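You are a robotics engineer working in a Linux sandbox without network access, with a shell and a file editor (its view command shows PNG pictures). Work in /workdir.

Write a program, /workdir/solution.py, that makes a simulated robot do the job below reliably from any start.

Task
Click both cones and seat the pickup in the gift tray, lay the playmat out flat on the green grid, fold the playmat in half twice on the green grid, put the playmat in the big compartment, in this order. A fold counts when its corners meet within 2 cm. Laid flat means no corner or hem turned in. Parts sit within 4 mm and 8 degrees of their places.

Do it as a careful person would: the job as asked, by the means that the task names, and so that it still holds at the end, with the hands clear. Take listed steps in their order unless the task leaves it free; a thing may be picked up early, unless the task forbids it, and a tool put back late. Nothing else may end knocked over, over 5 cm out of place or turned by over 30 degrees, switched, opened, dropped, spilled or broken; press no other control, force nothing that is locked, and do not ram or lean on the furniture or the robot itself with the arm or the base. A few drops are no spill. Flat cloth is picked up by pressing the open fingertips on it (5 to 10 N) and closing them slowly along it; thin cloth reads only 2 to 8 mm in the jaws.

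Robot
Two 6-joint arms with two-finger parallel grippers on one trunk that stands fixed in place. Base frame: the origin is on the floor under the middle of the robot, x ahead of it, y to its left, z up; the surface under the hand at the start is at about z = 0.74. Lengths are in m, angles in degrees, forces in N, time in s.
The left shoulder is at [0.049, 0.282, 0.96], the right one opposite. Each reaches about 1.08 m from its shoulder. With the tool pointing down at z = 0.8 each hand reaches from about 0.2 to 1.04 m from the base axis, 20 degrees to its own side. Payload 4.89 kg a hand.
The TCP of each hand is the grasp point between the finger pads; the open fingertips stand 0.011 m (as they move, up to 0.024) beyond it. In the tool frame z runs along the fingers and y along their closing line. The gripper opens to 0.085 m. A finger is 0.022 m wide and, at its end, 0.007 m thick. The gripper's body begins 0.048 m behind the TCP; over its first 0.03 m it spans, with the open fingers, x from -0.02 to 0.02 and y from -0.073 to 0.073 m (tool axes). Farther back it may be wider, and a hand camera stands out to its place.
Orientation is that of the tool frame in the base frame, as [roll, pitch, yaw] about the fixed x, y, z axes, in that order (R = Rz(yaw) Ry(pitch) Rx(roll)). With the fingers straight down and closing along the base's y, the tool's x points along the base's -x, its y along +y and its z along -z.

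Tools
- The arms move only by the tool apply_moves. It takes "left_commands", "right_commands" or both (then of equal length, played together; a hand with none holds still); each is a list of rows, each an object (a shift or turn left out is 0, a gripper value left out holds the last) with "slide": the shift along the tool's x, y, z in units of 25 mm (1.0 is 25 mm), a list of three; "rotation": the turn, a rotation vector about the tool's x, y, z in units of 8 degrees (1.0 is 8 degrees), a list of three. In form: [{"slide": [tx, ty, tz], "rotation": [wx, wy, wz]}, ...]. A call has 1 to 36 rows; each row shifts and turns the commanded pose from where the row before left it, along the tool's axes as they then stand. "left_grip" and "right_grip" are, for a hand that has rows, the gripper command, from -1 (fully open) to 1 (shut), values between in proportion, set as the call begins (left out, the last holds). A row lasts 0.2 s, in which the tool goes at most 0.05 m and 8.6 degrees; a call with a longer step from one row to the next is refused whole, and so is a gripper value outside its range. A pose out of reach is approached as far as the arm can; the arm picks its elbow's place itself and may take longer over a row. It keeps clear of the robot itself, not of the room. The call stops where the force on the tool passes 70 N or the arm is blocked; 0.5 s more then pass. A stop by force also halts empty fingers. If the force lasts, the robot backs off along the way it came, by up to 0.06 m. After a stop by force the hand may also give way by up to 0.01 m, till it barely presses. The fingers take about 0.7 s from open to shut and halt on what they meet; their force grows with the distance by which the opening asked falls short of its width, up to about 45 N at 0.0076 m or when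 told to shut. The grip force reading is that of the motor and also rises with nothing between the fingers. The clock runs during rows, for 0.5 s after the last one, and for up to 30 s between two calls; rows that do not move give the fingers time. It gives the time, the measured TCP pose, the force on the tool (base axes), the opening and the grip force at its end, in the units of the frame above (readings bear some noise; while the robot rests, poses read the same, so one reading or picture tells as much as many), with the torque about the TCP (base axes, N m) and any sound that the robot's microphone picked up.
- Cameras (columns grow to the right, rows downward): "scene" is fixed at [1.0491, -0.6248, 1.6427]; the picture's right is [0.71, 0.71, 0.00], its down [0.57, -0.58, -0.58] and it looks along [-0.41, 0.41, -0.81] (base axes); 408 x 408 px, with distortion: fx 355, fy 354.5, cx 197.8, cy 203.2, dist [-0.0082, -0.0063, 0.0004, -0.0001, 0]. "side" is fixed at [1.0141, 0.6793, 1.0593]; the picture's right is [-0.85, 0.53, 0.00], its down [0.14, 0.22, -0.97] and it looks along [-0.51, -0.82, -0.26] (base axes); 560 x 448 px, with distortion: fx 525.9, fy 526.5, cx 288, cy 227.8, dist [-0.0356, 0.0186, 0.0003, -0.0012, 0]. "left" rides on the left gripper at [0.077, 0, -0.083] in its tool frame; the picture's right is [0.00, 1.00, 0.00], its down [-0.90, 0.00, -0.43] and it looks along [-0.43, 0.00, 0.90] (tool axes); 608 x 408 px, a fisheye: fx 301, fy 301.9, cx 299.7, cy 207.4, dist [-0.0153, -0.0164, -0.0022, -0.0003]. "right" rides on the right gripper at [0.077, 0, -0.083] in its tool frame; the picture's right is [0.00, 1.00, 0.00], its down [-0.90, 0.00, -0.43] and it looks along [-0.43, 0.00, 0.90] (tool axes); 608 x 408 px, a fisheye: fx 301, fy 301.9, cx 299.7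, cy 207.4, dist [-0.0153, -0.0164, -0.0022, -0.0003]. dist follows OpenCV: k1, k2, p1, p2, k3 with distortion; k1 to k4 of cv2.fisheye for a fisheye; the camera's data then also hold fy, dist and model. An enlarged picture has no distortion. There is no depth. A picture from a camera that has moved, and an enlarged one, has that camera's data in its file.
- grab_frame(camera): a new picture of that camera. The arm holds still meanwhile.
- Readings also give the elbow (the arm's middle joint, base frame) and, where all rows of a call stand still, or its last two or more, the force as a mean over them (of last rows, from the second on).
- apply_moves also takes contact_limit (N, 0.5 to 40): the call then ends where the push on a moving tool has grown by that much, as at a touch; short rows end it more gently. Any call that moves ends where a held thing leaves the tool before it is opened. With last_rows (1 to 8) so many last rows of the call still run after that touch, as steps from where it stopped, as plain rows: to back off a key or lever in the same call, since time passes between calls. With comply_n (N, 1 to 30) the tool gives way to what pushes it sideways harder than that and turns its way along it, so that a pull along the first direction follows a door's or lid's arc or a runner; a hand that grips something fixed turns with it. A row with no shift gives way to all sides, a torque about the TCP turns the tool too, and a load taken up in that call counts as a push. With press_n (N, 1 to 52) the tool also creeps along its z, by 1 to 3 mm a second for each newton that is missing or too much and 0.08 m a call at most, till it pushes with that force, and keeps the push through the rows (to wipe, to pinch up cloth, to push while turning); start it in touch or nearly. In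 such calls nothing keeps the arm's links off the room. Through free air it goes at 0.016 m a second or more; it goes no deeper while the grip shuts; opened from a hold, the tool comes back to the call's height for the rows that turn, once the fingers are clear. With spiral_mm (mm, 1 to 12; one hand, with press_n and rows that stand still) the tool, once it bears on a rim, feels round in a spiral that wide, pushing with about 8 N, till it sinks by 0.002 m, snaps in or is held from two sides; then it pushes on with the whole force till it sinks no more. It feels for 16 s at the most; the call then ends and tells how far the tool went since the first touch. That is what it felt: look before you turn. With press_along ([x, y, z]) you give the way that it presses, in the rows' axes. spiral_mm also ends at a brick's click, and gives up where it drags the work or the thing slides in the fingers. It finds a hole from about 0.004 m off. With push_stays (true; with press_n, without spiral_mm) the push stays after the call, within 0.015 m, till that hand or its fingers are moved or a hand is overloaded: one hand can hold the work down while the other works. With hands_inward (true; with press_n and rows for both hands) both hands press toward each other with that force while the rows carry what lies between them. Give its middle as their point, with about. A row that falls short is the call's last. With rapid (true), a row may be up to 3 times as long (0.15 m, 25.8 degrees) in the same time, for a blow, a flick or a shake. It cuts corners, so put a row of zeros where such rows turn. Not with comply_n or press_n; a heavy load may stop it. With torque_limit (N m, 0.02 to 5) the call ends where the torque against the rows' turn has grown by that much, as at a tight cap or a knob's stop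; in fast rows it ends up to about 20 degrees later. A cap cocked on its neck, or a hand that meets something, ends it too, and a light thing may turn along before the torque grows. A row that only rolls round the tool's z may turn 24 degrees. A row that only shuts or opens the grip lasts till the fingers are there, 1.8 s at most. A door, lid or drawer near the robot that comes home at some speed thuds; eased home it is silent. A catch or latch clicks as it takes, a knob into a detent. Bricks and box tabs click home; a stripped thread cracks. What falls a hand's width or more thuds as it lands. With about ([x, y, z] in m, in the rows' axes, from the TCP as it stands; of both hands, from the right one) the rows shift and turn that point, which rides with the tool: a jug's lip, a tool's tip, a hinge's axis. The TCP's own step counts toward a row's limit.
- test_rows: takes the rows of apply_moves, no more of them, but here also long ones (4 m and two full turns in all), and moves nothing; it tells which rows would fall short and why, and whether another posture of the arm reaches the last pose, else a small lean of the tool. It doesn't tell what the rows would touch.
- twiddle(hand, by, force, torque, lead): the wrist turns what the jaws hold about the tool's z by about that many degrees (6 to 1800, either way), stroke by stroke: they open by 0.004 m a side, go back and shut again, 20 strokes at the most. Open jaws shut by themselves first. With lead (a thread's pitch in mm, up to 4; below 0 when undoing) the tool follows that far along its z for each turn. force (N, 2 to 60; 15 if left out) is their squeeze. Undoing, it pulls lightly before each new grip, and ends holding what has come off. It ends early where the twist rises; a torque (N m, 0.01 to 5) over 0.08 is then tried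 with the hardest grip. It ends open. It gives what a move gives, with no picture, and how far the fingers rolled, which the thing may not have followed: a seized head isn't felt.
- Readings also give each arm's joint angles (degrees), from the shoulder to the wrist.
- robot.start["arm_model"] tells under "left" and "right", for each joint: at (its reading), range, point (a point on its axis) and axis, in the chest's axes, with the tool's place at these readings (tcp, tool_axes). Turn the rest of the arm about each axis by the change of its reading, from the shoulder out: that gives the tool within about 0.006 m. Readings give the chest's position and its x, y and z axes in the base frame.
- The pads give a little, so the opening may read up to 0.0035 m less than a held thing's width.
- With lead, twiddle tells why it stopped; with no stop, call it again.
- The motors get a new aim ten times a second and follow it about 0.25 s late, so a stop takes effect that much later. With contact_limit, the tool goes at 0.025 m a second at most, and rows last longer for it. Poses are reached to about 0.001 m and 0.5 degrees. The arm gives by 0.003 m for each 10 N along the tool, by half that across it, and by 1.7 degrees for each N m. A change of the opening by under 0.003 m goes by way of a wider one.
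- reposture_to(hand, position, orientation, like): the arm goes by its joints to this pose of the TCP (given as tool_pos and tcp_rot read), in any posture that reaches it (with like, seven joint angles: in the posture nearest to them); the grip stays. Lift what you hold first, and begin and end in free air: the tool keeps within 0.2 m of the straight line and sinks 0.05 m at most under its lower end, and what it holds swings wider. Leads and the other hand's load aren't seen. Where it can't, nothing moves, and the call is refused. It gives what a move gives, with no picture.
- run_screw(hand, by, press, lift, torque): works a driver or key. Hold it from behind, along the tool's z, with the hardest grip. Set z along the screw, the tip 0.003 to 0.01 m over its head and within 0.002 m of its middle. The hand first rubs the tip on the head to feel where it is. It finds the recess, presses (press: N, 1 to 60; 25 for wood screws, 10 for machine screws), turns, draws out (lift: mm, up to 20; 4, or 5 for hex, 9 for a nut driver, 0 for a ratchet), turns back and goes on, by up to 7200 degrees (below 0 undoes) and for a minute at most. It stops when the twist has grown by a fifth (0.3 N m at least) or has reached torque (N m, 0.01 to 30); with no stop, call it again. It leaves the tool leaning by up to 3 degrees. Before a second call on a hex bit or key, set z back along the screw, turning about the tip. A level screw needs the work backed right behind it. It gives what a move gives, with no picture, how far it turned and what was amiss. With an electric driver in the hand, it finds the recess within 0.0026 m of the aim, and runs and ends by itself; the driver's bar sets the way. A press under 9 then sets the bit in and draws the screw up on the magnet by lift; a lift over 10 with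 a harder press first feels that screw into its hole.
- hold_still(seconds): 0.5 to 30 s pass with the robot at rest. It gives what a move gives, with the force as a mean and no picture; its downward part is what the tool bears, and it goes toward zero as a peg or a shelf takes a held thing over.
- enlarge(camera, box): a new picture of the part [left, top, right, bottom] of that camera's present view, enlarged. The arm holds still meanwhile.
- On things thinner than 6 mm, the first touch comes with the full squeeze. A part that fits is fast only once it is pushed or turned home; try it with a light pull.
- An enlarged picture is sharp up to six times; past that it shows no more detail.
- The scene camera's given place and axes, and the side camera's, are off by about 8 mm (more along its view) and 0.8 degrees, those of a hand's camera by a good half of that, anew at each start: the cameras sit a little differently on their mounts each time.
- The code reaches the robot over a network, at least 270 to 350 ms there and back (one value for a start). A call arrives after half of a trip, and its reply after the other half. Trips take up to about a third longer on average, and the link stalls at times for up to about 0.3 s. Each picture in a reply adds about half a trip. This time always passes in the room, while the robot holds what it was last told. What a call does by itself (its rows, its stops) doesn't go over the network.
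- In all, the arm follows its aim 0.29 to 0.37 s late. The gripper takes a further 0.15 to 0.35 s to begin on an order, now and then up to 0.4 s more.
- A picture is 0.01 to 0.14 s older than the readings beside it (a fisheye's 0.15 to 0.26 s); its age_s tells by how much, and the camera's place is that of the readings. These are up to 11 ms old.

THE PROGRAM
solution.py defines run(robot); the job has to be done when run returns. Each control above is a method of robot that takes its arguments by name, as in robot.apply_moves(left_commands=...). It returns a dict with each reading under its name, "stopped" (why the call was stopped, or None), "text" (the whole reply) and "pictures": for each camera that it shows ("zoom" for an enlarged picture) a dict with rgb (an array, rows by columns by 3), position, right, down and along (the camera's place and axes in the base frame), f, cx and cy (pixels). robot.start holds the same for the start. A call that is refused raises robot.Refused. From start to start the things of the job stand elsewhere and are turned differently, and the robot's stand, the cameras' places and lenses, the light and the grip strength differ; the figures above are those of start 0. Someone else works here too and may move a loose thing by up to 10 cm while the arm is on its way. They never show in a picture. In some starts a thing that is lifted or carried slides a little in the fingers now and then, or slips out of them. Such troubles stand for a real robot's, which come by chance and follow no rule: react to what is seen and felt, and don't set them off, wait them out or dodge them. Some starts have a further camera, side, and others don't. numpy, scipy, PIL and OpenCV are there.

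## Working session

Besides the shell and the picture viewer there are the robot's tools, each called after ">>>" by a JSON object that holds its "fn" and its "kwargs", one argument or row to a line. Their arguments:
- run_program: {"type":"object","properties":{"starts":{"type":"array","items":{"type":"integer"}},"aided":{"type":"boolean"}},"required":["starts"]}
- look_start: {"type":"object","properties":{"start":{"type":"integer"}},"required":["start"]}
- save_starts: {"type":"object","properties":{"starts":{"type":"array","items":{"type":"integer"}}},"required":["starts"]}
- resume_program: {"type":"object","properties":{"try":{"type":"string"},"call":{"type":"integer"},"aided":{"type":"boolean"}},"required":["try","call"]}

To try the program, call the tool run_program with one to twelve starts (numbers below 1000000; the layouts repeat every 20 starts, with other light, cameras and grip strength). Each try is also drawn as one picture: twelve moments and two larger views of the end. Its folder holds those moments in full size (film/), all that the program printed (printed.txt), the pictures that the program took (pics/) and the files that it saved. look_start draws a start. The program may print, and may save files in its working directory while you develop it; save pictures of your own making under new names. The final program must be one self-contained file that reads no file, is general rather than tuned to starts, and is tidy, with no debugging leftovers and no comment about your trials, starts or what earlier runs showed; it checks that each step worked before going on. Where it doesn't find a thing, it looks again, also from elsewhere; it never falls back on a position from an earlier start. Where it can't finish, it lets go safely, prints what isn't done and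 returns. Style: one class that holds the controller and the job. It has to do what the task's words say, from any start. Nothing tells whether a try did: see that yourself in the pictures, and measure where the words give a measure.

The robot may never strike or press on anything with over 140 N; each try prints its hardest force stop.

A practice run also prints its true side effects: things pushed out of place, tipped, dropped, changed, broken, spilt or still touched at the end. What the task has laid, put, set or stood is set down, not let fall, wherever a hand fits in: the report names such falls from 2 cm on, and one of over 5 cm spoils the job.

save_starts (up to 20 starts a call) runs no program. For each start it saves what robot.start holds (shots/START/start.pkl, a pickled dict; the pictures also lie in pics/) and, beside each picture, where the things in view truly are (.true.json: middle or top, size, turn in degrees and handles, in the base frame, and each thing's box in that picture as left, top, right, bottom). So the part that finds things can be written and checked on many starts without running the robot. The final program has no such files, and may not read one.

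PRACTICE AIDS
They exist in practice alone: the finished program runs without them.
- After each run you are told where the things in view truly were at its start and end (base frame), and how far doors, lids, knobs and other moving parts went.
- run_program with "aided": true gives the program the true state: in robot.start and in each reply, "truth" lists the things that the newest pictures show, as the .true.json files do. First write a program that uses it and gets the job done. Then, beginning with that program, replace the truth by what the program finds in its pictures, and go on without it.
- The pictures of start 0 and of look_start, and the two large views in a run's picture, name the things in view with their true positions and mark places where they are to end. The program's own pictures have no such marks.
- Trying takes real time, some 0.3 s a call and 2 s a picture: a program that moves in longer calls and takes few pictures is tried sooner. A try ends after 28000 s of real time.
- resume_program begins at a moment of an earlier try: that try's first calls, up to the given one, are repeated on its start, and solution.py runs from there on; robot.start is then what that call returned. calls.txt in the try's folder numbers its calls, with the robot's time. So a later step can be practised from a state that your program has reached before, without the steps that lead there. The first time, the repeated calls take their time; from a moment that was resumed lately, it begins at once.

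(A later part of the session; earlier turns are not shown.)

```bash
cd /workdir; tail -40 runs/050_start31/log.txt | cut -c1-220; tail -60 runs/050_start31/calls.txt | cut -c1-100 | head -10; head -5 runs/050_start31/calls.txt | cut -c1-200
```

```text
682.6 clamped left [0.4606, -0.0095, 0.7645, -93.5254, -8.985, -42.1692] F [2.1, -1.0, 8.3] w 0.0026 gf 43.8 []
682.6 clamped right [0.4636, -0.1308, 0.7661, 92.1537, 8.544, -34.5302] F [2.3, -0.3, 7.5] w 0.0024 gf 44.4 []
688.7 call 327 pic 76 mid TRUE [[755, -169, 2], [750, -166, 1], [710, -159, 98], [710, -159, 96]] 0.26
691.9 call 330 pic 78 mid TRUE [[756, -169, 2], [751, -166, 1], [734, -164, 62], [734, -164, 60]] 0.25
703.4 call 336 pic 80 scan TRUE [[762, -168, 2], [756, -165, 1], [760, -166, 7], [764, -166, 6]] 0.28
703.4 call 336 pic 80 fold2 TRUE [[762, -168, 2], [756, -165, 1], [760, -166, 7], [764, -166, 6]] 0.28
STATE fold2 call 336 clock 703.4 wall 2768
703.4 folded [[0.149, 0.178], [0.145, 0.171]] [0.024 0.062] [0.156 0.182]
721.5 steered right [0.6117, -0.081, 0.7593, -89.7004, 0.1026, -0.4995] F [1.0, 0.6, 7.7] w 0.0711 gf 1.7 []
727.1 call 345 pic 82 scan TRUE [[539, 2, 2], [544, -1, 1], [541, -1, 7], [537, 0, 6]] 0.27
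727.1 misses {-1: np.float64(-0.09098864987999589), 1: np.float64(-0.08194355248973872)}
741.7 steered right [0.5208, -0.0639, 0.7593, -3.099, 0.1673, -0.6099] F [2.4, -1.4, 7.5] w 0.0709 gf 1.7 []
747.2 call 354 pic 84 scan TRUE [[457, 26, -5], [463, 23, -6], [458, 24, 2], [454, 24, 0]] 0.26
747.2 misses {-1: np.float64(0.0010609581587155414), 1: np.float64(0.002732440448908635)}
747.2 call 354 pic 84 twisted TRUE [[457, 26, -5], [463, 23, -6], [458, 24, 2], [454, 24, 0]] 0.26
STATE twisted call 354 clock 747.2 wall 2915
755.2 stow plan -16 [  0.64   -0.465 163.914]
755.2 stance {'right': (42, 0)} {'right': np.float64(-0.04932311429248902)}
774.6 clamped right [0.4608, -0.0486, 0.7649, 89.8224, 0.0881, -42.4003] F [3.0, -1.3, 6.9] w 0.0042 gf 43.7 []
789.1 laid [[0.571, -0.428, 0.005], [0.583, -0.446, 0.005], [0.584, -0.406, 0.013], [0.585, -0.408, 0.006]]
     gaps {'AB': 22, 'AC': 27, 'AD': 24, 'BC': 41, 'BD': 38, 'CD': 7}
794.3 call 373 pic 86 stowed TRUE [[572, -428, 5], [583, -447, 5], [587, -399, 15], [588, -400, 8]] 0.25
STATE stowed call 373 clock 794.3 wall 3105
801.6 stowed 2817 [0.157 0.161] -0.012
810.1 wall right [0.5973, -0.6118, 0.7808, -16.2998, -0.0398, 0.22] F [0.7, 0.4, 0.5] w 0.003 gf 39.2 []
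814.6 slid right [0.5971, -0.2944, 0.7806, -16.5998, -0.0387, 0.2202] F [-1.0, -1.8, 3.6] w 0.0028 gf 39.1 []
821.2 insert [  0.6435  -0.147  163.1316] 14 18 1.0
821.2 see cone [ 0.7512 -0.0606  0.7705] 0.0 5e-05 0.77
821.2 seated cone [0.0005 0.0003] 0
824.8 insert [  0.6433  -0.1474 163.0941] 14 21 1.0
824.8 see cone [ 0.6022 -0.0158  0.7695] 0.0 5e-05 0.77
824.8 seated cone [0.0001 0.0004] 0
827.9 insert [  0.643   -0.1471 163.0656] 14 21 1.0
827.9 see pickup [ 0.6771 -0.0388  0.7606] -17.1 0.00019 0.762
827.9 see pickup [ 0.6734 -0.0941  0.762 ] 0.0 1.0 0.762
827.9 see pickup [ 0.6936 -0.0027  0.762 ] 0.0 1.0 0.762
827.9 seated pickup [ 0.0004 -0.0001] 0.1
The gift set is packed.
836.5 call 395 pic 95 end TRUE [[574, -110, 5], [585, -129, 5], [589, -81, 15], [591, -82, 8]] 0.25
wall 3191 Wed Dec 23 02:52:22 2026
336 704.3 s grab_frame
337 708.4 s apply_moves
338 713.0 s apply_moves
339 714.5 s apply_moves
340 715.8 s apply_moves
341 721.5 s apply_moves
342 723.1 s apply_moves
343 727.1 s apply_moves
344 727.5 s grab_frame
345 728.0 s grab_frame
1 3.3 s apply_moves
2 3.6 s grab_frame
3 4.2 s grab_frame
4 7.7 s apply_moves
5 8.1 s grab_frame
```

```bash
cd /workdir; grep -h -E "^[0-9.]+ stowed [0-9]" runs/04[5-9]_*/log.txt runs/050_*/log.txt | head -60; echo; grep -E "folded" runs/050_*/log.txt | cut -c1-140
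```

```text
535.2 stowed 2986 [0.154 0.169] -0.021
626.4 stowed 3025 [0.158 0.174] -0.023
554.6 stowed 2954 [0.149 0.189] -0.009
602.6 stowed 2967 [0.152 0.185] -0.015
540.9 stowed 2960 [0.155 0.185] -0.007
696.0 stowed 3025 [0.157 0.174] -0.015
801.6 stowed 2817 [0.157 0.161] -0.012
543.4 stowed 3029 [0.155 0.173] -0.013
523.8 stowed 3069 [0.152 0.18 ] -0.013
804.8 stowed 3046 [0.155 0.178] -0.015
543.9 stowed 3154 [0.154 0.182] -0.018
1113.5 stowed 2824 [0.148 0.177] -0.019
553.3 stowed 3104 [0.153 0.173] -0.015

runs/050_start21/log.txt:455.9 folded [[0.291, 0.163], [0.309, 0.179]] [0.062 0.066] [0.183 0.314]
runs/050_start21/log.txt:527.8 folded [[0.152, 0.177], [0.146, 0.168]] [0.026 0.066] [0.158 0.189]
runs/050_start22/log.txt:358.3 folded [[0.295, 0.175], [0.297, 0.178]] [0.061 0.066] [0.184 0.31 ]
runs/050_start22/log.txt:434.6 folded [[0.148, 0.179], [0.143, 0.174]] [0.024 0.061] [0.155 0.186]
runs/050_start25/log.txt:432.3 folded [[0.301, 0.173], [0.296, 0.173]] [0.06  0.064] [0.18  0.309]
runs/050_start25/log.txt:506.8 folded [[0.149, 0.177], [0.144, 0.174]] [0.024 0.062] [0.156 0.181]
runs/050_start28/log.txt:391.2 folded [[0.297, 0.177], [0.295, 0.178]] [0.06  0.064] [0.184 0.309]
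runs/050_start28/log.txt:446.7 folded [[0.146, 0.178], [0.142, 0.176]] [0.023 0.062] [0.153 0.184]
runs/050_start30/log.txt:544.3 folded [[0.301, 0.173], [0.297, 0.175]] [0.061 0.064] [0.183 0.311]
runs/050_start30/log.txt:601.0 folded [[0.145, 0.178], [0.145, 0.171]] [0.025 0.059] [0.156 0.184]
runs/050_start31/log.txt:645.8 folded [[0.301, 0.174], [0.298, 0.172]] [0.061 0.063] [0.182 0.311]
runs/050_start31/log.txt:703.4 folded [[0.149, 0.178], [0.145, 0.171]] [0.024 0.062] [0.156 0.182]
runs/050_start32/log.txt:378.2 folded [[0.303, 0.172], [0.296, 0.175]] [0.059 0.062] [0.18  0.314]
runs/050_start32/log.txt:433.8 folded [[0.148, 0.177], [0.142, 0.174]] [0.024 0.066] [0.157 0.18 ]
runs/050_start34/log.txt:373.1 folded [[0.291, 0.176], [0.3, 0.176]] [0.061 0.066] [0.187 0.31 ]
runs/050_start34/log.txt:428.6 folded [[0.143, 0.178], [0.142, 0.182]] [0.024 0.065] [0.152 0.187]
runs/050_start35/log.txt:646.9 folded [[0.293, 0.171], [0.301, 0.178]] [0.063 0.064] [0.183 0.309]
runs/050_start35/log.txt:705.6 folded [[0.152, 0.178], [0.143, 0.173]] [0.024 0.063] [0.16  0.186]
runs/050_start36/log.txt:382.3 folded [[0.295, 0.176], [0.296, 0.175]] [0.06  0.063] [0.185 0.311]
runs/050_start36/log.txt:443.1 folded [[0.145, 0.179], [0.146, 0.175]] [0.024 0.063] [0.154 0.186]
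runs/050_start37/log.txt:539.8 folded [[0.297, 0.173], [0.312, 0.159]] [0.069 0.063] [0.187 0.319]
runs/050_start37/log.txt:955.8 folded [[0.298, 0.172], [0.297, 0.175]] [0.061 0.064] [0.18  0.309]
runs/050_start37/log.txt:1014.1 folded [[0.144, 0.171], [0.139, 0.176]] [0.025 0.07 ] [0.156 0.182]
runs/050_start39/log.txt:376.9 folded [[0.298, 0.179], [0.299, 0.179]] [0.063 0.066] [0.187 0.311]
runs/050_start39/log.txt:433.9 folded [[0.145, 0.18], [0.145, 0.185]] [0.026 0.068] [0.157 0.189]
```

```bash
cd /workdir; cat src/c_survey.py | sed -n 1,229p
```

```text
    # ---------------------------------------------------------------- survey

    def find_grid(self, pics):
        """Middle and turn of the green grid, from its colour."""
        points = lattice(np.array([0.7, 0, 0]), (1.0, 1.6), 0.004)
        green = np.any([sample(pic, colour(pic, 'teal'), at_height(points, TABLE)) > 0.5 for pic in pics], 0)
        found = patches(grown(shrunk(green, 2), 2), 6, 2000)
        if not found:
            return None
        middle, size, yaw = cv2.minAreaRect(points[found[0]].astype(np.float32))
        if abs(wrap(yaw, 180)) > 45:
            size, yaw = size[::-1], yaw + 90
        return np.array([*middle, wrap(yaw, 180)]) if np.abs(size - GRID).max() < 0.04 else None

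    def grid_marks(self, pic):
        """Points on the grid's inner lines, as rows of: pixel, the grid axis across the line, the line's offset."""
        step = 0.0005
        points = at_height(lattice(self.grid, GRID, step), TABLE)
        green = shrunk(sample(pic, colour(pic, 'teal'), points) > 0.5, 6)
        light = np.log(sample(pic, pic['rgb'].sum(-1), points) + 0.05)
        marks = []
        for axis, cells in enumerate(GRID_CELLS):
            flip = (lambda a: a.swapaxes(0, axis))
            ridge, usable, where = -ndimage.gaussian_filter(flip(light), (2, 5), order=(2, 0)), flip(green), flip(points)
            for line, j in itertools.product(range(1, cells), range(30, ridge.shape[1] - 30, 24)):
                first = round((len(ridge) - 1) * line / cells) - 36
                profile = ridge[first:first + 73, j]
                i = int(np.argmax(profile))
                if usable[first:first + 73, j].all() and 0 < i < 72 and profile[i] > 5 * np.median(np.abs(profile)):
                    a, b, c = profile[i - 1:i + 2]
                    p, q = where[first + i, j], where[first + i + 1, j]
                    marks.append([*project(pic, p + (q - p) * (a - c) / (a - 2 * b + c) / 2), axis,
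                                  (line / cells - 0.5) * GRID[axis]])
        return np.array(marks).reshape(-1, 4)

    def calibrate(self, pics):
        """Finds both cameras' true mounts and the grid's place, such that all views agree on the grid's lines."""
        marks = [self.grid_marks(pic) for pic in pics]

        def misfit(x):
            errors = [x[:12] / np.tile([0.004] * 3 + [0.008] * 3, 2) * 0.3]
            for pic, m in zip(pics, marks):
                view = self.mounted(pic, x[6 * HANDS.index(pic['hand']):][:6])
                local = turned(on_plane(view, m[:, :2]) - x[12:14], -x[14] * 100)
                errors.append((np.where(m[:, 2] == 0, local[:, 0], local[:, 1]) - m[:, 3]) * 1000)
            return np.concatenate(errors)

        fit = least_squares(misfit, np.r_[np.zeros(12), self.grid / [1, 1, 100]], loss='soft_l1', f_scale=0.3, x_scale=0.01)
        self.mount = {'left': fit.x[:6], 'right': fit.x[6:12]}
        self.grid = fit.x[12:] * [1, 1, 100]
        self.log('calib', [len(m) for m in marks], np.median(np.abs(fit.fun)).round(3), (fit.x[:12] * 1000).round(1), self.grid.round(4))
        good = [pic['hand'] for pic, m in zip(pics, marks) if len(m) > 40]
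        return np.median(np.abs(fit.fun)) < 0.5 and all(good.count(hand) >= 3 for hand in HANDS)

    def sweep(self, stops):
        """Pictures from both hands at each stop (x, the left hand's y, the right hand's y, z, the left hand's yaw)."""
        pics = []
        for x, left, right, z, yaw in stops:
            goals = {'left': pose((x, left), z, yaw), 'right': pose((x, right), z, -yaw)}
            self.travel({hand: self.within_reach(hand, goal) for hand, goal in goals.items()}, settle=1, grips=dict.fromkeys(HANDS, OPEN))
            pics += [self.look(hand) for hand in HANDS]
        return pics

    def survey(self):
        """Finds the grid, calibrates the cameras on it, and finds the gift tray and the parts."""
        pics = self.set_up_cameras()
        for stop in [(0.52, 0.25, -0.25, TABLE + 0.36, 0), (0.65, 0.2, -0.2, TABLE + 0.36, 0), None]:
            self.grid = self.find_grid(pics)
            if self.grid is not None:
                break
            require(stop, 'the green grid was not found')
            pics += self.sweep([stop])
        x, y = self.grid[:2]
        for stops in ([(x, y + 0.17, y - 0.17, TABLE + 0.22, -75), (x - 0.12, y + 0.28, y - 0.24, TABLE + 0.33, 0),
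                       (x + 0.02, y + 0.2, y - 0.2, TABLE + 0.22, 40)],
                      [(x - 0.05, y + 0.36, y + 0.02, TABLE + 0.25, -30), (x - 0.05, y - 0.02, y - 0.36, TABLE + 0.25, -30)]):
            pics += self.sweep(stops)
            calibrated = self.calibrate(pics)
            if calibrated:
                break
        require(calibrated, 'the hand cameras could not be calibrated on the grid')
        return [self.mounted(pic, self.mount[pic['hand']]) for pic in pics]

    def search(self, find):
        """Looks over the table from more and more places till find(pictures) gives something."""
        x, y = self.grid[:2]
        pics = []
        for stop in [(x - 0.08, y + 0.22, y - 0.22, TABLE + 0.33, 0), (x - 0.1, y + 0.45, y - 0.45, TABLE + 0.3, 0),
                     (x + 0.08, y + 0.2, y - 0.2, TABLE + 0.25, 0), (x, y + 0.3, y - 0.3, TABLE + 0.25, -70)]:
            pics += self.sweep([stop])
            found = find(pics)
            if found is not None:
                return found
        return None

    def spot_tray(self, pics):
        """Middle and turn of the gift tray from its blue outline; its -y end is the one with the white insert."""
        fits = []
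        for pic in pics:
            for body in patches(colour(pic, 'blue') & ~pic['hidden'], 1, 1500)[:2]:
                mask = ndimage.binary_propagation(body, np.ones((3, 3)), (body | colour(pic, 'bluish')) & ~shrunk(pic['hidden'], 1))
                middle, size, yaw = cv2.minAreaRect(on_plane(pic, outline(mask), TABLE + 0.02).astype(np.float32))
                if min(size) < 0.18 or max(size) > 0.45:
                    continue
                for start in (yaw, yaw + 90):
                    place, turn, misfit = fit_outline(pic, [(mask, TRAY_BOX)], at_height(middle, TABLE), spin(start), (0, 1, 5), 0.001)
                    frame = np.array([*place[:2], yaw_of(turn)])
                    ends = [sample(pic, mask, at_height(lattice(np.r_[self.in_tray((0, y), frame), frame[2]], (0.2, 0.04), 0.005), INSERT_TOP)).mean()
                            for y in (INSERT_Y, -INSERT_Y)]
                    if abs(ends[0] - ends[1]) > 0.4:
                        fits.append((misfit, frame + [0, 0, 180 * (ends[0] > ends[1])]))
        misfit, frame = min(fits, key=lambda fit: fit[0], default=(1, None))
        return frame if misfit < 0.005 else None

    def in_tray(self, local, frame=None):
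        frame = self.tray if frame is None else frame
        return frame[:2] + turned(local, frame[2])

    def compartment(self):
        return np.r_[self.in_tray((0, COMPARTMENT_Y)), self.tray[2]]

    def fit_insert(self, pic, frame):
        """Refines the tray's frame on the seams and the inner edge of the white insert; None if they don't show."""
        step, inner = 0.00025, INSERT_Y + INSERT_DEPTH / 2
        across = np.arange(-0.006, 0.006, step)
        probes = [((side * POCKET[0] / 2, INSERT_Y + y), 0) for side in (-1, 1) for y in (-0.028, -0.025, -0.022, 0.022, 0.026, 0.03, 0.034)]
        probes += [((x, inner), 1) for x in np.arange(-0.1, 0.101, 0.01)]
        behind = turned(pic['position'][:2] - frame[:2], -frame[2])[1] > inner
        hits = []
        for local, axis in probes:
            level = TABLE + TRAY_FLOOR if axis and behind else INSERT_TOP
            line = local + across[:, None] * np.eye(2)[axis]
            strip = line[:, None] + np.linspace(-0.001, 0.001, 5)[:, None] * np.eye(2)[1 - axis]
            red = np.log(sample(pic, pic['rgb'][..., 0], at_height(self.in_tray(strip, frame), level)).mean(1) + 0.05)
            signal = ndimage.gaussian_filter1d(red, 2, order=2 - axis, mode='nearest') * (-1 if axis else 1)
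            i = int(np.argmax(signal))
            if 3 < i < len(line) - 4 and red[:4].min() > math.log(0.3) and signal[i] > (0.04 if axis else 0.004) and (axis or red[-4:].min() > math.log(0.3)):
                hits.append((self.in_tray(line[i], frame), axis, local[axis]))
        axes = [axis for _, axis, _ in hits]
        if axes.count(0) < 4 or axes.count(1) < 6:
            return None

        def misfit(x):
            return [(turned(point - x[:2], -x[2])[axis] - offset) * 1000 for point, axis, offset in hits]

        fit = least_squares(misfit, frame, loss='cauchy', f_scale=0.3, x_scale=[0.001, 0.001, 0.3])
        agree = np.abs(fit.fun) < 0.6
        self.log('insert', fit.x.round(4), axes.count(0), axes.count(1), agree.mean().round(2))
        return fit.x if all(agree[np.array(axes) == axis].sum() >= 4 for axis in (0, 1)) and agree.mean() > 0.6 else None

    def toy_blue(self, pic):
        """The pixels that may show the pickup's body: blue ones, and in the blue compartment those unlike its floor."""
        opening = rectangle(self.compartment(), COMPARTMENT - 0.008)
        opening = np.linspace(opening, np.roll(opening, 1, 0), 8).reshape(-1, 2)
        floor = silhouette(pic, at_height(opening, TABLE + TRAY_FLOOR)) & silhouette(pic, at_height(opening, TABLE + TRAY_RIM)) & ~pic['hidden']
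        blue = colour(pic, 'blue')
        if (floor & blue).sum() < 1000:
            return blue
        shade = cv2.GaussianBlur(pic['rgb'], (0, 0), 0.7) / np.percentile(pic['rgb'][floor & blue], 60, axis=0)
        odd = floor & ((shade[..., 1] > 1.17) | (shade[..., 2] < 0.45) | (shade[..., 2] > 1.2 * shade[..., 0] + 0.15))
        return odd | (blue & ~ndimage.binary_propagation(floor & blue, mask=blue))

    def toy_yellow(self, pic):
        """The pixels that may show the pickup's roof, which a lamp's glare can make pale."""
        return colour(pic, 'yellow') | cleaned(colour(pic, 'glaring yellow'), 3)

    def part_masks(self, pic, kind, scale):
        """Patches of a picture that may be a cone or the pickup, as lists of masks; scale is in pixels a metre."""
        if kind == 'cone':
            lime = grown(colour(pic, 'lime') & (pic['hsv'][..., 1] > 0.3), 0.004 * scale)
            masks = patches(colour(pic, 'orange'), 0.012 * scale, 8e-5 * scale ** 2)
            return [[m] for m in masks if (m & lime).sum() < 0.5 * m.sum() and np.median(pic['hsv'][m][:, 0]) > 12]
        blue, yellow = self.toy_blue(pic), self.toy_yellow(pic)
        roofs = patches(shrunk(yellow, 1) & grown(blue, 0.012 * scale), 0.002 * scale, 5e-5 * scale ** 2)
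        bodies = [body for body in patches(blue | yellow, 0.004 * scale, 4e-4 * scale ** 2) if (body & blue).any()]
        return [[body, *[grown(roof, 2) & yellow for roof in roofs if (body & roof).any()][:1]] for body in bodies]

    def fit_part(self, pic, kind, masks, level=TABLE, free_height=False):
        """Place, turn and misfit of a cone or the pickup that stands upright at about this level."""
        middle, size, yaw = cv2.minAreaRect(on_plane(pic, outline(masks[0]), level + 0.012).astype(np.float32))
        if max(size) > 0.12:
            return at_height(middle, level), spin(0), 1.0
        free = (0, 1, 2) if free_height else (0, 1)
        if kind == 'cone':
            return fit_outline(pic, [(masks[0], CONE)], at_height(middle, level), spin(0), free)
        yaw += 90 * (size[0] < size[1])

        def fit(shapes):
            return min((fit_outline(pic, shapes, at_height(middle, level), spin(start), free + (5,)) for start in (yaw, yaw + 180)),
                       key=lambda fit: fit[2])

        whole = fit(list(zip(masks, (PICKUP, ROOF)))) if len(masks) == 2 else (at_height(middle, level), spin(0), 1.0)
        blue = masks[0] & colour(pic, 'blue')
        if whole[2] > 0.0008 and blue.sum() > 100:
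            body = fit([(blue, BODY)])
            roof = silhouette(pic, body[0] + body[1].apply(ROOF))
            if body[2] < whole[2] and (roof & (pic['hsv'][..., 2] > 0.6) & ~colour(pic, 'bluish')).sum() > 0.7 * roof.sum():
                return body
        return whole

    def fit_fallen(self, pic, kind, mask, level=TABLE):
        """Place, turn (its top points along x), misfit and model of a cone or the pickup that has fallen over."""
        middle, size, yaw = cv2.minAreaRect(on_plane(pic, outline(mask), level + 0.012).astype(np.float32))
        if not 0.02 < max(size) < 0.12:
            return at_height(middle, level), spin(0), 1.0, None
        yaw += 90 * ((size[0] < size[1]) == (kind == 'cone'))
        return min(((*fit_outline(pic, [(mask, model)], at_height(middle, level), spin(yaw + flip), (0, 1, 5)), model)
                    for model in FALLEN[kind] for flip in (0, 180)), key=lambda fit: fit[2])

    def spot_parts(self, pics, kind):
        """Where loose cones or pickups stand or lie, best seen first."""
        sightings = []
        for pic in pics:
            scale = pic['focus'][0] / (pic['position'][2] - TABLE) * 0.7
            for masks in self.part_masks(pic, kind, scale):
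                place, _, misfit = self.fit_part(pic, kind, masks)
                if misfit > 0.003:
                    place, _, misfit, _ = self.fit_fallen(pic, kind, masks[0])
                    misfit += 0.001
                slant = norm(place[:2] - pic['position'][:2]) / (pic['position'][2] - TABLE)
                packed = any(norm(on_plane(pic, outline(masks[0]), INSERT_TOP + 0.01).mean(0) - self.slot(x)) < 0.025 for x in self.seated)
                if misfit < 0.003 and slant < 1.3 and -0.25 < place[0] - self.grid[0] < 0.4 and not packed:
                    sightings.append((misfit + 0.001 * slant, place[:2]))
        found = []
        for score, place in sorted(sightings, key=lambda s: s[0]):
            if all(norm(place - other) > 0.024 for other in found):
                found.append(place)
                self.log('spot', kind, place.round(3), round(score, 4))
        return found
```

```bash
cd /workdir; cat src/d_parts.py
```

```text
    # ------------------------------------------------------- cones and pickup

    def hover(self, hand, xy, yaw=0.0, z=TABLE + 0.12, grip=OPEN):
        self.travel({hand: pose(xy, z, yaw)}, settle=2, grips={hand: grip})

    def reaches(self, hand, xy):
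        return self.slack(hand, pose(xy, TABLE + 0.16)) > 0.004

    def free_grid(self, pics):
        """Points on the grid and how far each is from whatever stands on it, or from its edge."""
        step = 0.004
        points = lattice(self.grid, GRID + 4 * step, step)
        bare = np.any([sample(pic, colour(pic, 'teal'), at_height(points, TABLE)) > 0.5 for pic in pics], 0)
        bare = ndimage.binary_closing(bare) & (outside(self.grid, GRID, points) < 0)
        return points, ndimage.distance_transform_edt(bare) * step

    def free_spot(self):
        """A bare place on the grid that both hands reach."""
        points, room = self.room
        points, room = points[::4, ::4].reshape(-1, 2), room[::4, ::4].ravel()
        room = np.minimum(room, outside(self.tray, TRAY, points))
        usable = [k for k in np.argsort(-room) if all(self.reaches(hand, points[k] + [0.02, 0]) for hand in HANDS)]
        require(usable and room[usable[0]] > 0.04, 'there is no free place to set a part down')
        return points[usable[0]]

    def floor_under(self, pic, mask):
        """The height on which a loose part rests: the insert's top, the floor of the gift tray or of the black toy tray, or the table."""
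        place = on_plane(pic, outline(mask), INSERT_TOP + 0.01).mean(0)
        if outside(np.r_[self.slot(0), self.tray[2]], (TRAY[0], INSERT_DEPTH), place) < 0:
            return INSERT_TOP
        around = grown(mask, 28) & ~grown(mask, 14) & ~pic['hidden']
        black = (pic['hsv'][..., 2] < 0.45) & ~colour(pic, 'teal')
        return TABLE + TRAY_FLOOR * bool(outside(self.tray, TRAY, place) < 0 or (black & around).sum() > 0.6 * around.sum())

    def see_part(self, hand, kind, near, level=None):
        """The part closest to near, or None: its place and turn, its model if it has fallen over, and the enlarged picture."""
        pic = self.zoom(hand, at_height(near, (level or TABLE) + 0.01), 0.06)
        scale = pic['focus'][0] / (pic['position'][2] - (level or TABLE))
        found = []
        for masks in self.part_masks(pic, kind, scale)[:3]:
            floor = level or self.floor_under(pic, masks[0])
            place, turn, misfit = self.fit_part(pic, kind, masks, floor, free_height=True)
            self.log('see', kind, place.round(4), round(yaw_of(turn), 1), round(misfit, 5), floor)
            faint = kind == 'pickup' and outside(self.compartment(), COMPARTMENT, place) < 0
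            if misfit < 0.002 if faint else misfit < 0.0008 and abs(floor + 0.0005 - place[2]) < (0.004 if level else 0.007):
                found.append((*self.fit_part(pic, kind, masks, floor)[:2], None, pic))
            elif level is None:
                place, turn, misfit, model = self.fit_fallen(pic, kind, masks[0], floor)
                self.log('fallen', kind, place.round(4), round(yaw_of(turn), 1), round(misfit, 5), [model is m for m in FALLEN[kind]])
                if misfit < (0.0015 if kind == 'cone' else 0.002):
                    found.append((place, turn, model, pic))
        found = [fit for fit in found if level or all(norm(fit[0][:2] - self.slot(x)) > 0.01 for x in self.seated)]
        return min(found, key=lambda fit: norm(fit[0][:2] - near[:2]), default=None)

    def cone_yaw(self, pic, place):
        """The turn of the hand that keeps its fingers best clear of what stands round a cone."""
        hue, saturation, value = np.moveaxis(pic['hsv'], -1, 0)
        taken = ~colour(pic, 'teal') & ((saturation > 0.3) | (value < 0.55 * np.percentile(value, 90)))
        taken &= ~grown(silhouette(pic, place + CONE), 8) & ~pic['hidden']

        def cost(yaw):
            fingers = [lattice(np.r_[place[:2] + turned((0, y), yaw), yaw], (0.034, 0.03), 0.002) for y in (-0.03, 0.03)]
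            return sample(pic, taken, at_height(np.vstack(fingers), place[2] + 0.02)).mean() + abs(yaw) / 2000

        return min(range(-90, 91, 15), key=cost)

    def pickup_yaw(self, hand, place, turn):
        """The hand's turn for taking the pickup, so that the wrist can bring it to the pocket: bonnet to the tray's -x if possible."""
        options = []
        for flip, reverse in itertools.product((0, 180), (180, 0)):
            take, put = wrap(yaw_of(turn) + flip), wrap(self.tray[2] + reverse + flip)
            fits = self.can_turn(hand, pose(place, 0, take)) and self.can_turn(hand, pose(self.slot(0), 0, put))
            options.append((not fits, reverse == 0, abs(take) + abs(put), take))
        return min(options)[3]

    def approach(self, hand, kind, near):
        """Brings the open hand over a loose part; gives its place and turn, its model if it has fallen, and the yaw to take it at."""
        yaw = 0
        for _ in range(4):
            self.hover(hand, near, yaw, TABLE + 0.12 + 0.03 * (outside(self.tray, TRAY, near) < 0))
            seen = self.see_part(hand, kind, near)
            if seen is None:
                return None
            place, turn, fallen, pic = seen
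            if not self.reaches(hand, place):
                self.loose[kind].insert(0, place[:2])
                return None
            if fallen is not None:
                wanted = wrap(yaw_of(turn), 180)
            else:
                wanted = self.cone_yaw(pic, place) if kind == 'cone' else self.pickup_yaw(hand, place, turn)
            if norm(place[:2] - near[:2]) < 0.012 and abs(wanted - yaw) < 35:
                break
            near, yaw = place, wanted
        return place, turn, fallen, wanted

    def backed(self, p, by):
        """A pose drawn back along its fingers."""
        return p - np.r_[attitude(p).apply([0, 0, by]), 0, 0, 0]

    def clasp(self, hand, goal, opening, widths):
        """Moves the open fingers round a part and shuts them; tells whether they hold something within this range of widths."""
        self.go(hand, self.backed(goal, 0.035), grip=opening, speed=0.15, settle=2)
        self.go(hand, goal, contact_limit=5, settle=1)
        if not self.reading['stopped']:
            self.rest([hand], grip=0)
            self.say('grasp', hand)
            if widths[0] < self.width(hand) < widths[1]:
                return True
        self.let_go(hand, opening)
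        return False

    def let_go(self, hand, opening):
        self.rest([hand], grip=opening)
        self.go(hand, self.backed(self.aim[hand], 0.07), speed=0.15)

    def set_down(self, hand, xy, yaw, opening=0.05):
        """Stands whatever the hand holds on the table."""
        self.travel({hand: pose(xy, TABLE + 0.062, yaw)}, TABLE + 0.125, settle=1)
        self.feel_down(hand, 0.044)
        self.let_go(hand, opening)

    def grasp(self, hand, kind, place, turn, yaw):
        """Takes an upright part; gives how it sits in the jaws (place and turn in the tool frame, opening), or None."""
        width, opening, depth = (0.014, 0.04, 0.013) if kind == 'cone' else (0.029, 0.05, 0.011)
        if not self.clasp(hand, pose(place, place[2] + depth + tip_length(width), yaw), opening, (width - 0.004, width + 0.004)):
            return None
        now = self.measured(hand)
        back = attitude(now).inv()
        held = back.apply(place - now[:3]), back * (turn if kind == 'pickup' else spin(yaw)), self.width(hand)
        self.go(hand, self.raised(hand, 0.05), speed=0.12, settle=1)
        return self.see_held(hand, kind, held)

    def move_aside(self, hand, place, yaw):
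        """Takes the pickup by its ends, where something stands in the way at its sides, and sets it down in a free place."""
        spot, yaw, length = self.free_spot(), wrap(yaw + 90, 180), np.ptp(PICKUP[:, 0])
        self.hover(hand, place, yaw)
        if not self.clasp(hand, pose(place, place[2] + 0.004 + tip_length(length), yaw), length + 0.016, (length - 0.005, length + 0.005)):
            return place[:2]
        self.set_down(hand, spot, math.copysign(90, yaw), length + 0.016)
        return spot

    def stand_up(self, hand, kind, place, turn, model, yaw):
        """Moves a fallen part to a free place, takes it there with a leaning hand, and leans the other way so that it comes upright."""
        def take(place, model, yaw, lean):
            width = np.ptp(model[:, 1])
            goal = leaning(pose(place, place[2] + SHUT_TIP + (0.0105 if lean else 0.004), yaw), yaw + 180, lean)
            return self.clasp(hand, self.backed(goal, tip_length(width) - SHUT_TIP), min(width + 0.02, OPEN), (0.25 * width, width + 0.004))

        def swing(way):
            return [leaning(pose(spot, TABLE + SHUT_TIP + height, way), way + 180, lean) for height, lean in ((0.09, 45), (0.04, 45), (0.04, -40))]

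        spot, opening = self.free_spot(), min(np.ptp(model[:, 1]) + 0.02, OPEN)
        ways = [way for way in range(-120, 121, 30) if self.margin([{hand: p} for p in swing(way)]) > 0.01]
        require(ways, f'the {kind} has fallen over and cannot be stood up')
        way = max(ways, key=lambda way: min(outside(self.tray, TRAY, spot + 0.08 * heading(way)), 0.08) - abs(abs(way) - 90) / 3000)
        if not take(place, model, yaw, 0):
            return spot
        self.set_down(hand, spot, wrap(yaw + way - yaw_of(turn)), opening)
        seen = self.approach(hand, kind, spot)
        if seen and seen[2] is not None:
            way += wrap(yaw_of(seen[1]) - way)
            self.travel({hand: swing(way)[0]}, settle=1)
            if take(seen[0], seen[2], way, 45):
                self.go(hand, *swing(way)[1:], speed=0.08)
                self.feel_down(hand, 0.035, force=2)
                self.say('righted', hand)
                self.let_go(hand, opening)
        return spot

    def see_held(self, hand, kind, held):
        """How the part now sits in the jaws; None if it is gone or sits badly."""
        if self.width(hand) < 0.005:
            return None
        now = self.measured(hand)
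        tool = attitude(now)
        place, turn = now[:3] + tool.apply(held[0]), tool * held[1]
        if kind == 'cone':
            place += turn.apply([0, 0, (self.width(hand) - held[2]) / CONE_TAPER])
        pic = self.zoom(hand, place + [0, 0, 0.012], 0.035 if kind == 'cone' else 0.05)
        if kind == 'cone':
            shapes = [(colour(pic, 'shaded orange'), CONE)]
        else:
            roof = self.toy_yellow(pic)
            shapes = [(colour(pic, 'blue') | roof, PICKUP), (roof, ROOF)] if roof.sum() > 4000 else [(colour(pic, 'blue'), BODY)]
        fits = []
        for free in ((0, 1, 4), (0, 1, 2, 4)):
            fit = place, turn
            for margin in (50, 14):
                near = grown(silhouette(pic, fit[0] + fit[1].apply(SHAPE[kind])), margin) & ~shrunk(pic['hidden'], 3)
                cut = [(grown(shrunk(mask & near, 2), 2), model) for mask, model in shapes]
                if min(mask.sum() for mask, _ in cut) < 300:
                    return None
                fit = fit_outline(pic, cut, *fit[:2], free, 0.0002)
            fits.append(fit)
        place, turn, misfit = fits[int(fits[1][2] < fits[0][2] - 0.0002)]
        self.log('held', held[0].round(4), [(tool.inv().apply(f[0] - now[:3]).round(4), round(f[2], 5)) for f in fits], turn.as_euler('zyx', degrees=True).round(1))
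        if misfit > 0.0008 or norm(place - now[:3]) > 0.06 or turn.apply([0, 0, 1])[2] < math.cos(math.radians(25)):
            return None
        return tool.inv().apply(place - now[:3]), tool.inv() * turn, self.width(hand)

    def holding_at(self, held, xy, z, yaw):
        """The hand pose that brings the held part to this place and turn; a lean of a few degrees is left as it is."""
        goal = pose_of(np.zeros(3), spin(yaw) * held[1].inv())
        if norm(goal[4:]) < 3:
            goal[4:] = 0
        goal[:3] = at_height(xy, z) - attitude(goal).apply(held[0])
        return goal

    def slot(self, x):
        return self.in_tray((x, INSERT_Y))

    def see_insert(self, hand):
        """Renews the tray's frame from the insert's seams; tells whether they showed."""
        frame = self.fit_insert(self.zoom(hand, at_height(self.slot(0), INSERT_TOP), 0.12), self.tray)
        if frame is not None:
            self.tray = frame
        return frame is not None

    def see_peg(self, hand, x):
        """Shifts the tray's frame onto a peg, a dark spot on the white insert; tells whether it showed."""
        step = 0.0002
        points = at_height(lattice(np.r_[self.slot(x), 0], (0.036, 0.036), step), INSERT_TOP + PEG_HEIGHT / 2)
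        pic = self.zoom(hand, points.mean((0, 1)), 0.03)
        clear = sample(pic, pic['hidden'] | grown(colour(pic, 'shaded orange') | colour(pic, 'blue'), 3), points) == 0
        value = sample(pic, pic['hsv'][..., 2], points)
        if clear.mean() < 0.4:
            return False
        dark, white = np.percentile(value[clear], [1.5, 50])
        for peg in patches(cleaned(clear & (value < (dark + white) / 2), 3), 1, 5e-5 / step ** 2):
            size = cv2.minAreaRect(points[peg][:, :2].astype(np.float32))[1]
            self.log('peg', (points[peg].mean(0)[:2] - self.slot(x)).round(4), np.round(size, 4), round(dark / white, 2))
            if dark < 0.75 * white and 0.007 < min(size) < 0.014 and max(size) < 0.018 and not (peg & ~shrunk(np.pad(clear[1:-1, 1:-1], 1), 2)).any():
                self.tray[:2] += points[peg].mean(0)[:2] - self.slot(x)
                return True
        return False

    def line_up(self, hand, kind, held, x, yaw, height):
        """Brings the held part to this height over its slot, by sight of both; gives how it is held, or None."""
        for attempt in range(5):
            over = self.holding_at(held, self.slot(x), INSERT_TOP + 0.045, yaw())
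            ahead = (0.01 if kind == 'cone' else 0) + 0.04 * (attempt in (2, 3))
            self.travel({hand: over + np.r_[ahead * heading(over[3]), 0, 0, 0, 0]}, TABLE + 0.125, settle=2)
            if self.width(hand) < 0.005:
                return None
            before = self.slot(x)
            if not (self.see_peg(hand, x) if kind == 'cone' else self.see_insert(hand)):
                self.renew_tray(hand)
            elif norm(self.slot(x) - before) < 0.015:
                break
        else:
            return None
        self.go(hand, self.holding_at(held, self.slot(x), INSERT_TOP + height + 0.012, yaw()), speed=0.1, settle=2)
        held = self.see_held(hand, kind, held)
        if held is not None:
            self.home_in(hand, self.holding_at(held, self.slot(x), INSERT_TOP + height, yaw()))
        return held

    def renew_tray(self, hand):
        """Looks again, from higher up, where the gift tray stands."""
        for back in (0.0, 0.1):
            self.travel({hand: self.within_reach(hand, pose(self.tray[:2] + (0.04 - back, 0), TABLE + 0.27))}, settle=1)
            frame = self.spot_tray([self.look(hand)])
            if frame is not None:
                self.tray = frame
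                return

    def sunk(self, hand, held):
        """How far the held part's foot is below the top of the insert."""
        now = self.measured(hand)
        return INSERT_TOP - now[2] - attitude(now).apply(held[0])[2]

    def click_cone(self, hand, held, x):
        """Pushes the held cone onto its peg; tells whether it clicked."""
        yaw = float(np.clip(yaw_of(attitude(self.aim[hand]) * held[1]), -20, 20))
        for _ in range(3):
            held = self.line_up(hand, 'cone', held, x, lambda: yaw, PEG_HEIGHT + 0.003)
            if held is None:
                return False
            self.feel_down(hand, PEG_HEIGHT + 0.007, force=6, speed=0.012)
            self.say('touch %.4f' % self.sunk(hand, held), hand)
            if not self.heard('snap') and self.sunk(hand, held) < -0.005:
                self.rest([hand], 3, press_n=12, spiral_mm=4)
                self.say('spiral %.4f' % self.sunk(hand, held), hand)
            for force in (16, 28):
                if not self.heard('snap') and self.sunk(hand, held) > -0.004:
                    self.rest([hand], 3, press_n=force)
                    self.say('press %.4f' % self.sunk(hand, held), hand)
            if self.heard('snap') or self.is_fast(hand):
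                self.let_go(hand, 0.04)
                return True
            self.go(hand, self.raised(hand, 0.03), speed=0.06)
        return False

    def is_fast(self, hand):
        """Tries with a light pull whether the held part is fixed."""
        self.go(hand, self.raised(hand, 0.012), speed=0.006, settle=2)
        return self.reading[hand + '_force'][2] < -2.5

    def seat_pickup(self, hand, held):
        """Lowers the held pickup into its pocket; tells whether it went in."""
        reverse = min((180, 0), key=lambda r: (not self.can_turn(hand, self.holding_at(held, self.slot(0), 0, self.tray[2] + r)), -r))
        for attempt in range(3):
            held = self.line_up(hand, 'pickup', held, 0, lambda: self.tray[2] + reverse, 0.003)
            if held is None:
                return False
            self.feel_down(hand, POCKET_DEPTH + 0.006, force=3, speed=0.012)
            self.say('touch %.4f' % self.sunk(hand, held), hand)
            if attempt and self.sunk(hand, held) < POCKET_DEPTH / 2:
                self.rest([hand], 3, press_n=6, spiral_mm=4)
                self.say('spiral %.4f' % self.sunk(hand, held), hand)
            if self.sunk(hand, held) > POCKET_DEPTH / 2:
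                self.let_go(hand, 0.045)
                return True
            self.go(hand, self.raised(hand, 0.03), speed=0.06)
        return False

    def is_seated(self, hand, kind, x):
        """Looks whether a part sits in its slot."""
        level = INSERT_TOP - (POCKET_DEPTH if kind == 'pickup' else 0)
        self.hover(hand, self.slot(x), self.aim[hand][3], TABLE + 0.15)
        self.see_insert(hand)
        seen = self.see_part(hand, kind, self.slot(x), level)
        if seen is None:
            return False
        askew = abs(wrap(yaw_of(seen[1]) - self.tray[2], 180)) if kind == 'pickup' else 0
        self.log('seated', kind, (seen[0][:2] - self.slot(x)).round(4), round(askew, 1))
        return norm(seen[0][:2] - self.slot(x)) < (0.007 if kind == 'cone' else 0.004) and askew < 7

    def next_part(self, kind):
        """Where the next loose part of this kind is; looks round for it if that isn't known."""
        def loose(pics):
            self.room = self.free_grid(pics)
            return self.spot_parts(pics, kind) or None

        if not self.loose[kind]:
            self.loose[kind] = self.search(loose)
        require(self.loose[kind], f'the {kind} was not found')
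        return self.loose[kind].pop(0)

    def pack_part(self, kind, x):
        """Gets a cone or the pickup into the slot at x along the insert."""
        missed = None
        for _ in range(14):
            near = self.next_part(kind)
            able = [hand for hand in HANDS[::-1] if self.reaches(hand, near)]
            if not able:
                continue
            hand = max(able, key=lambda h: min(self.slack(h, pose(p, TABLE + 0.16)) for p in (near, self.slot(x))))
            seen = self.approach(hand, kind, near)
            if seen is None:
                continue
            place, turn, fallen, yaw = seen
            if fallen is not None:
                self.loose[kind].insert(0, self.stand_up(hand, kind, *seen))
                continue
            if missed is not None and norm(place - missed) < 0.004:
                missed, yaw = None, wrap(yaw + 90 * (kind == 'cone'), 180)
                if kind == 'pickup':
                    self.loose[kind].insert(0, self.move_aside(hand, place, yaw))
                    continue
            else:
                missed = place
            held = self.grasp(hand, kind, place, turn, yaw)
            if held and self.reaches(hand, self.slot(x)) and (self.click_cone(hand, held, x) if kind == 'cone' else self.seat_pickup(hand, held)):
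                if self.is_seated(hand, kind, x):
                    self.seated.append(x)
                    return
                self.loose[kind].insert(0, self.slot(x))
            elif 0.005 < self.width(hand) < 0.035:
                spot = self.free_spot()
                self.set_down(hand, spot, 0)
                self.loose[kind].insert(0, spot)
            else:
                self.loose[kind] = []
        require(False, f'the {kind} could not be put in its place')

    def pack_parts(self):
        """Finds the things of the job, clicks both cones onto their pegs and seats the pickup."""
        pics = self.survey()
        self.room = self.free_grid(pics)
        self.tray = self.spot_tray(pics)
        if self.tray is None:
            self.tray = self.search(self.spot_tray)
        require(self.tray is not None, 'the gift tray was not found')
        self.loose = {kind: self.spot_parts(pics, kind) for kind in ('cone', 'pickup')}
        for kind, x in SLOTS:
            self.pack_part(kind, x)
```

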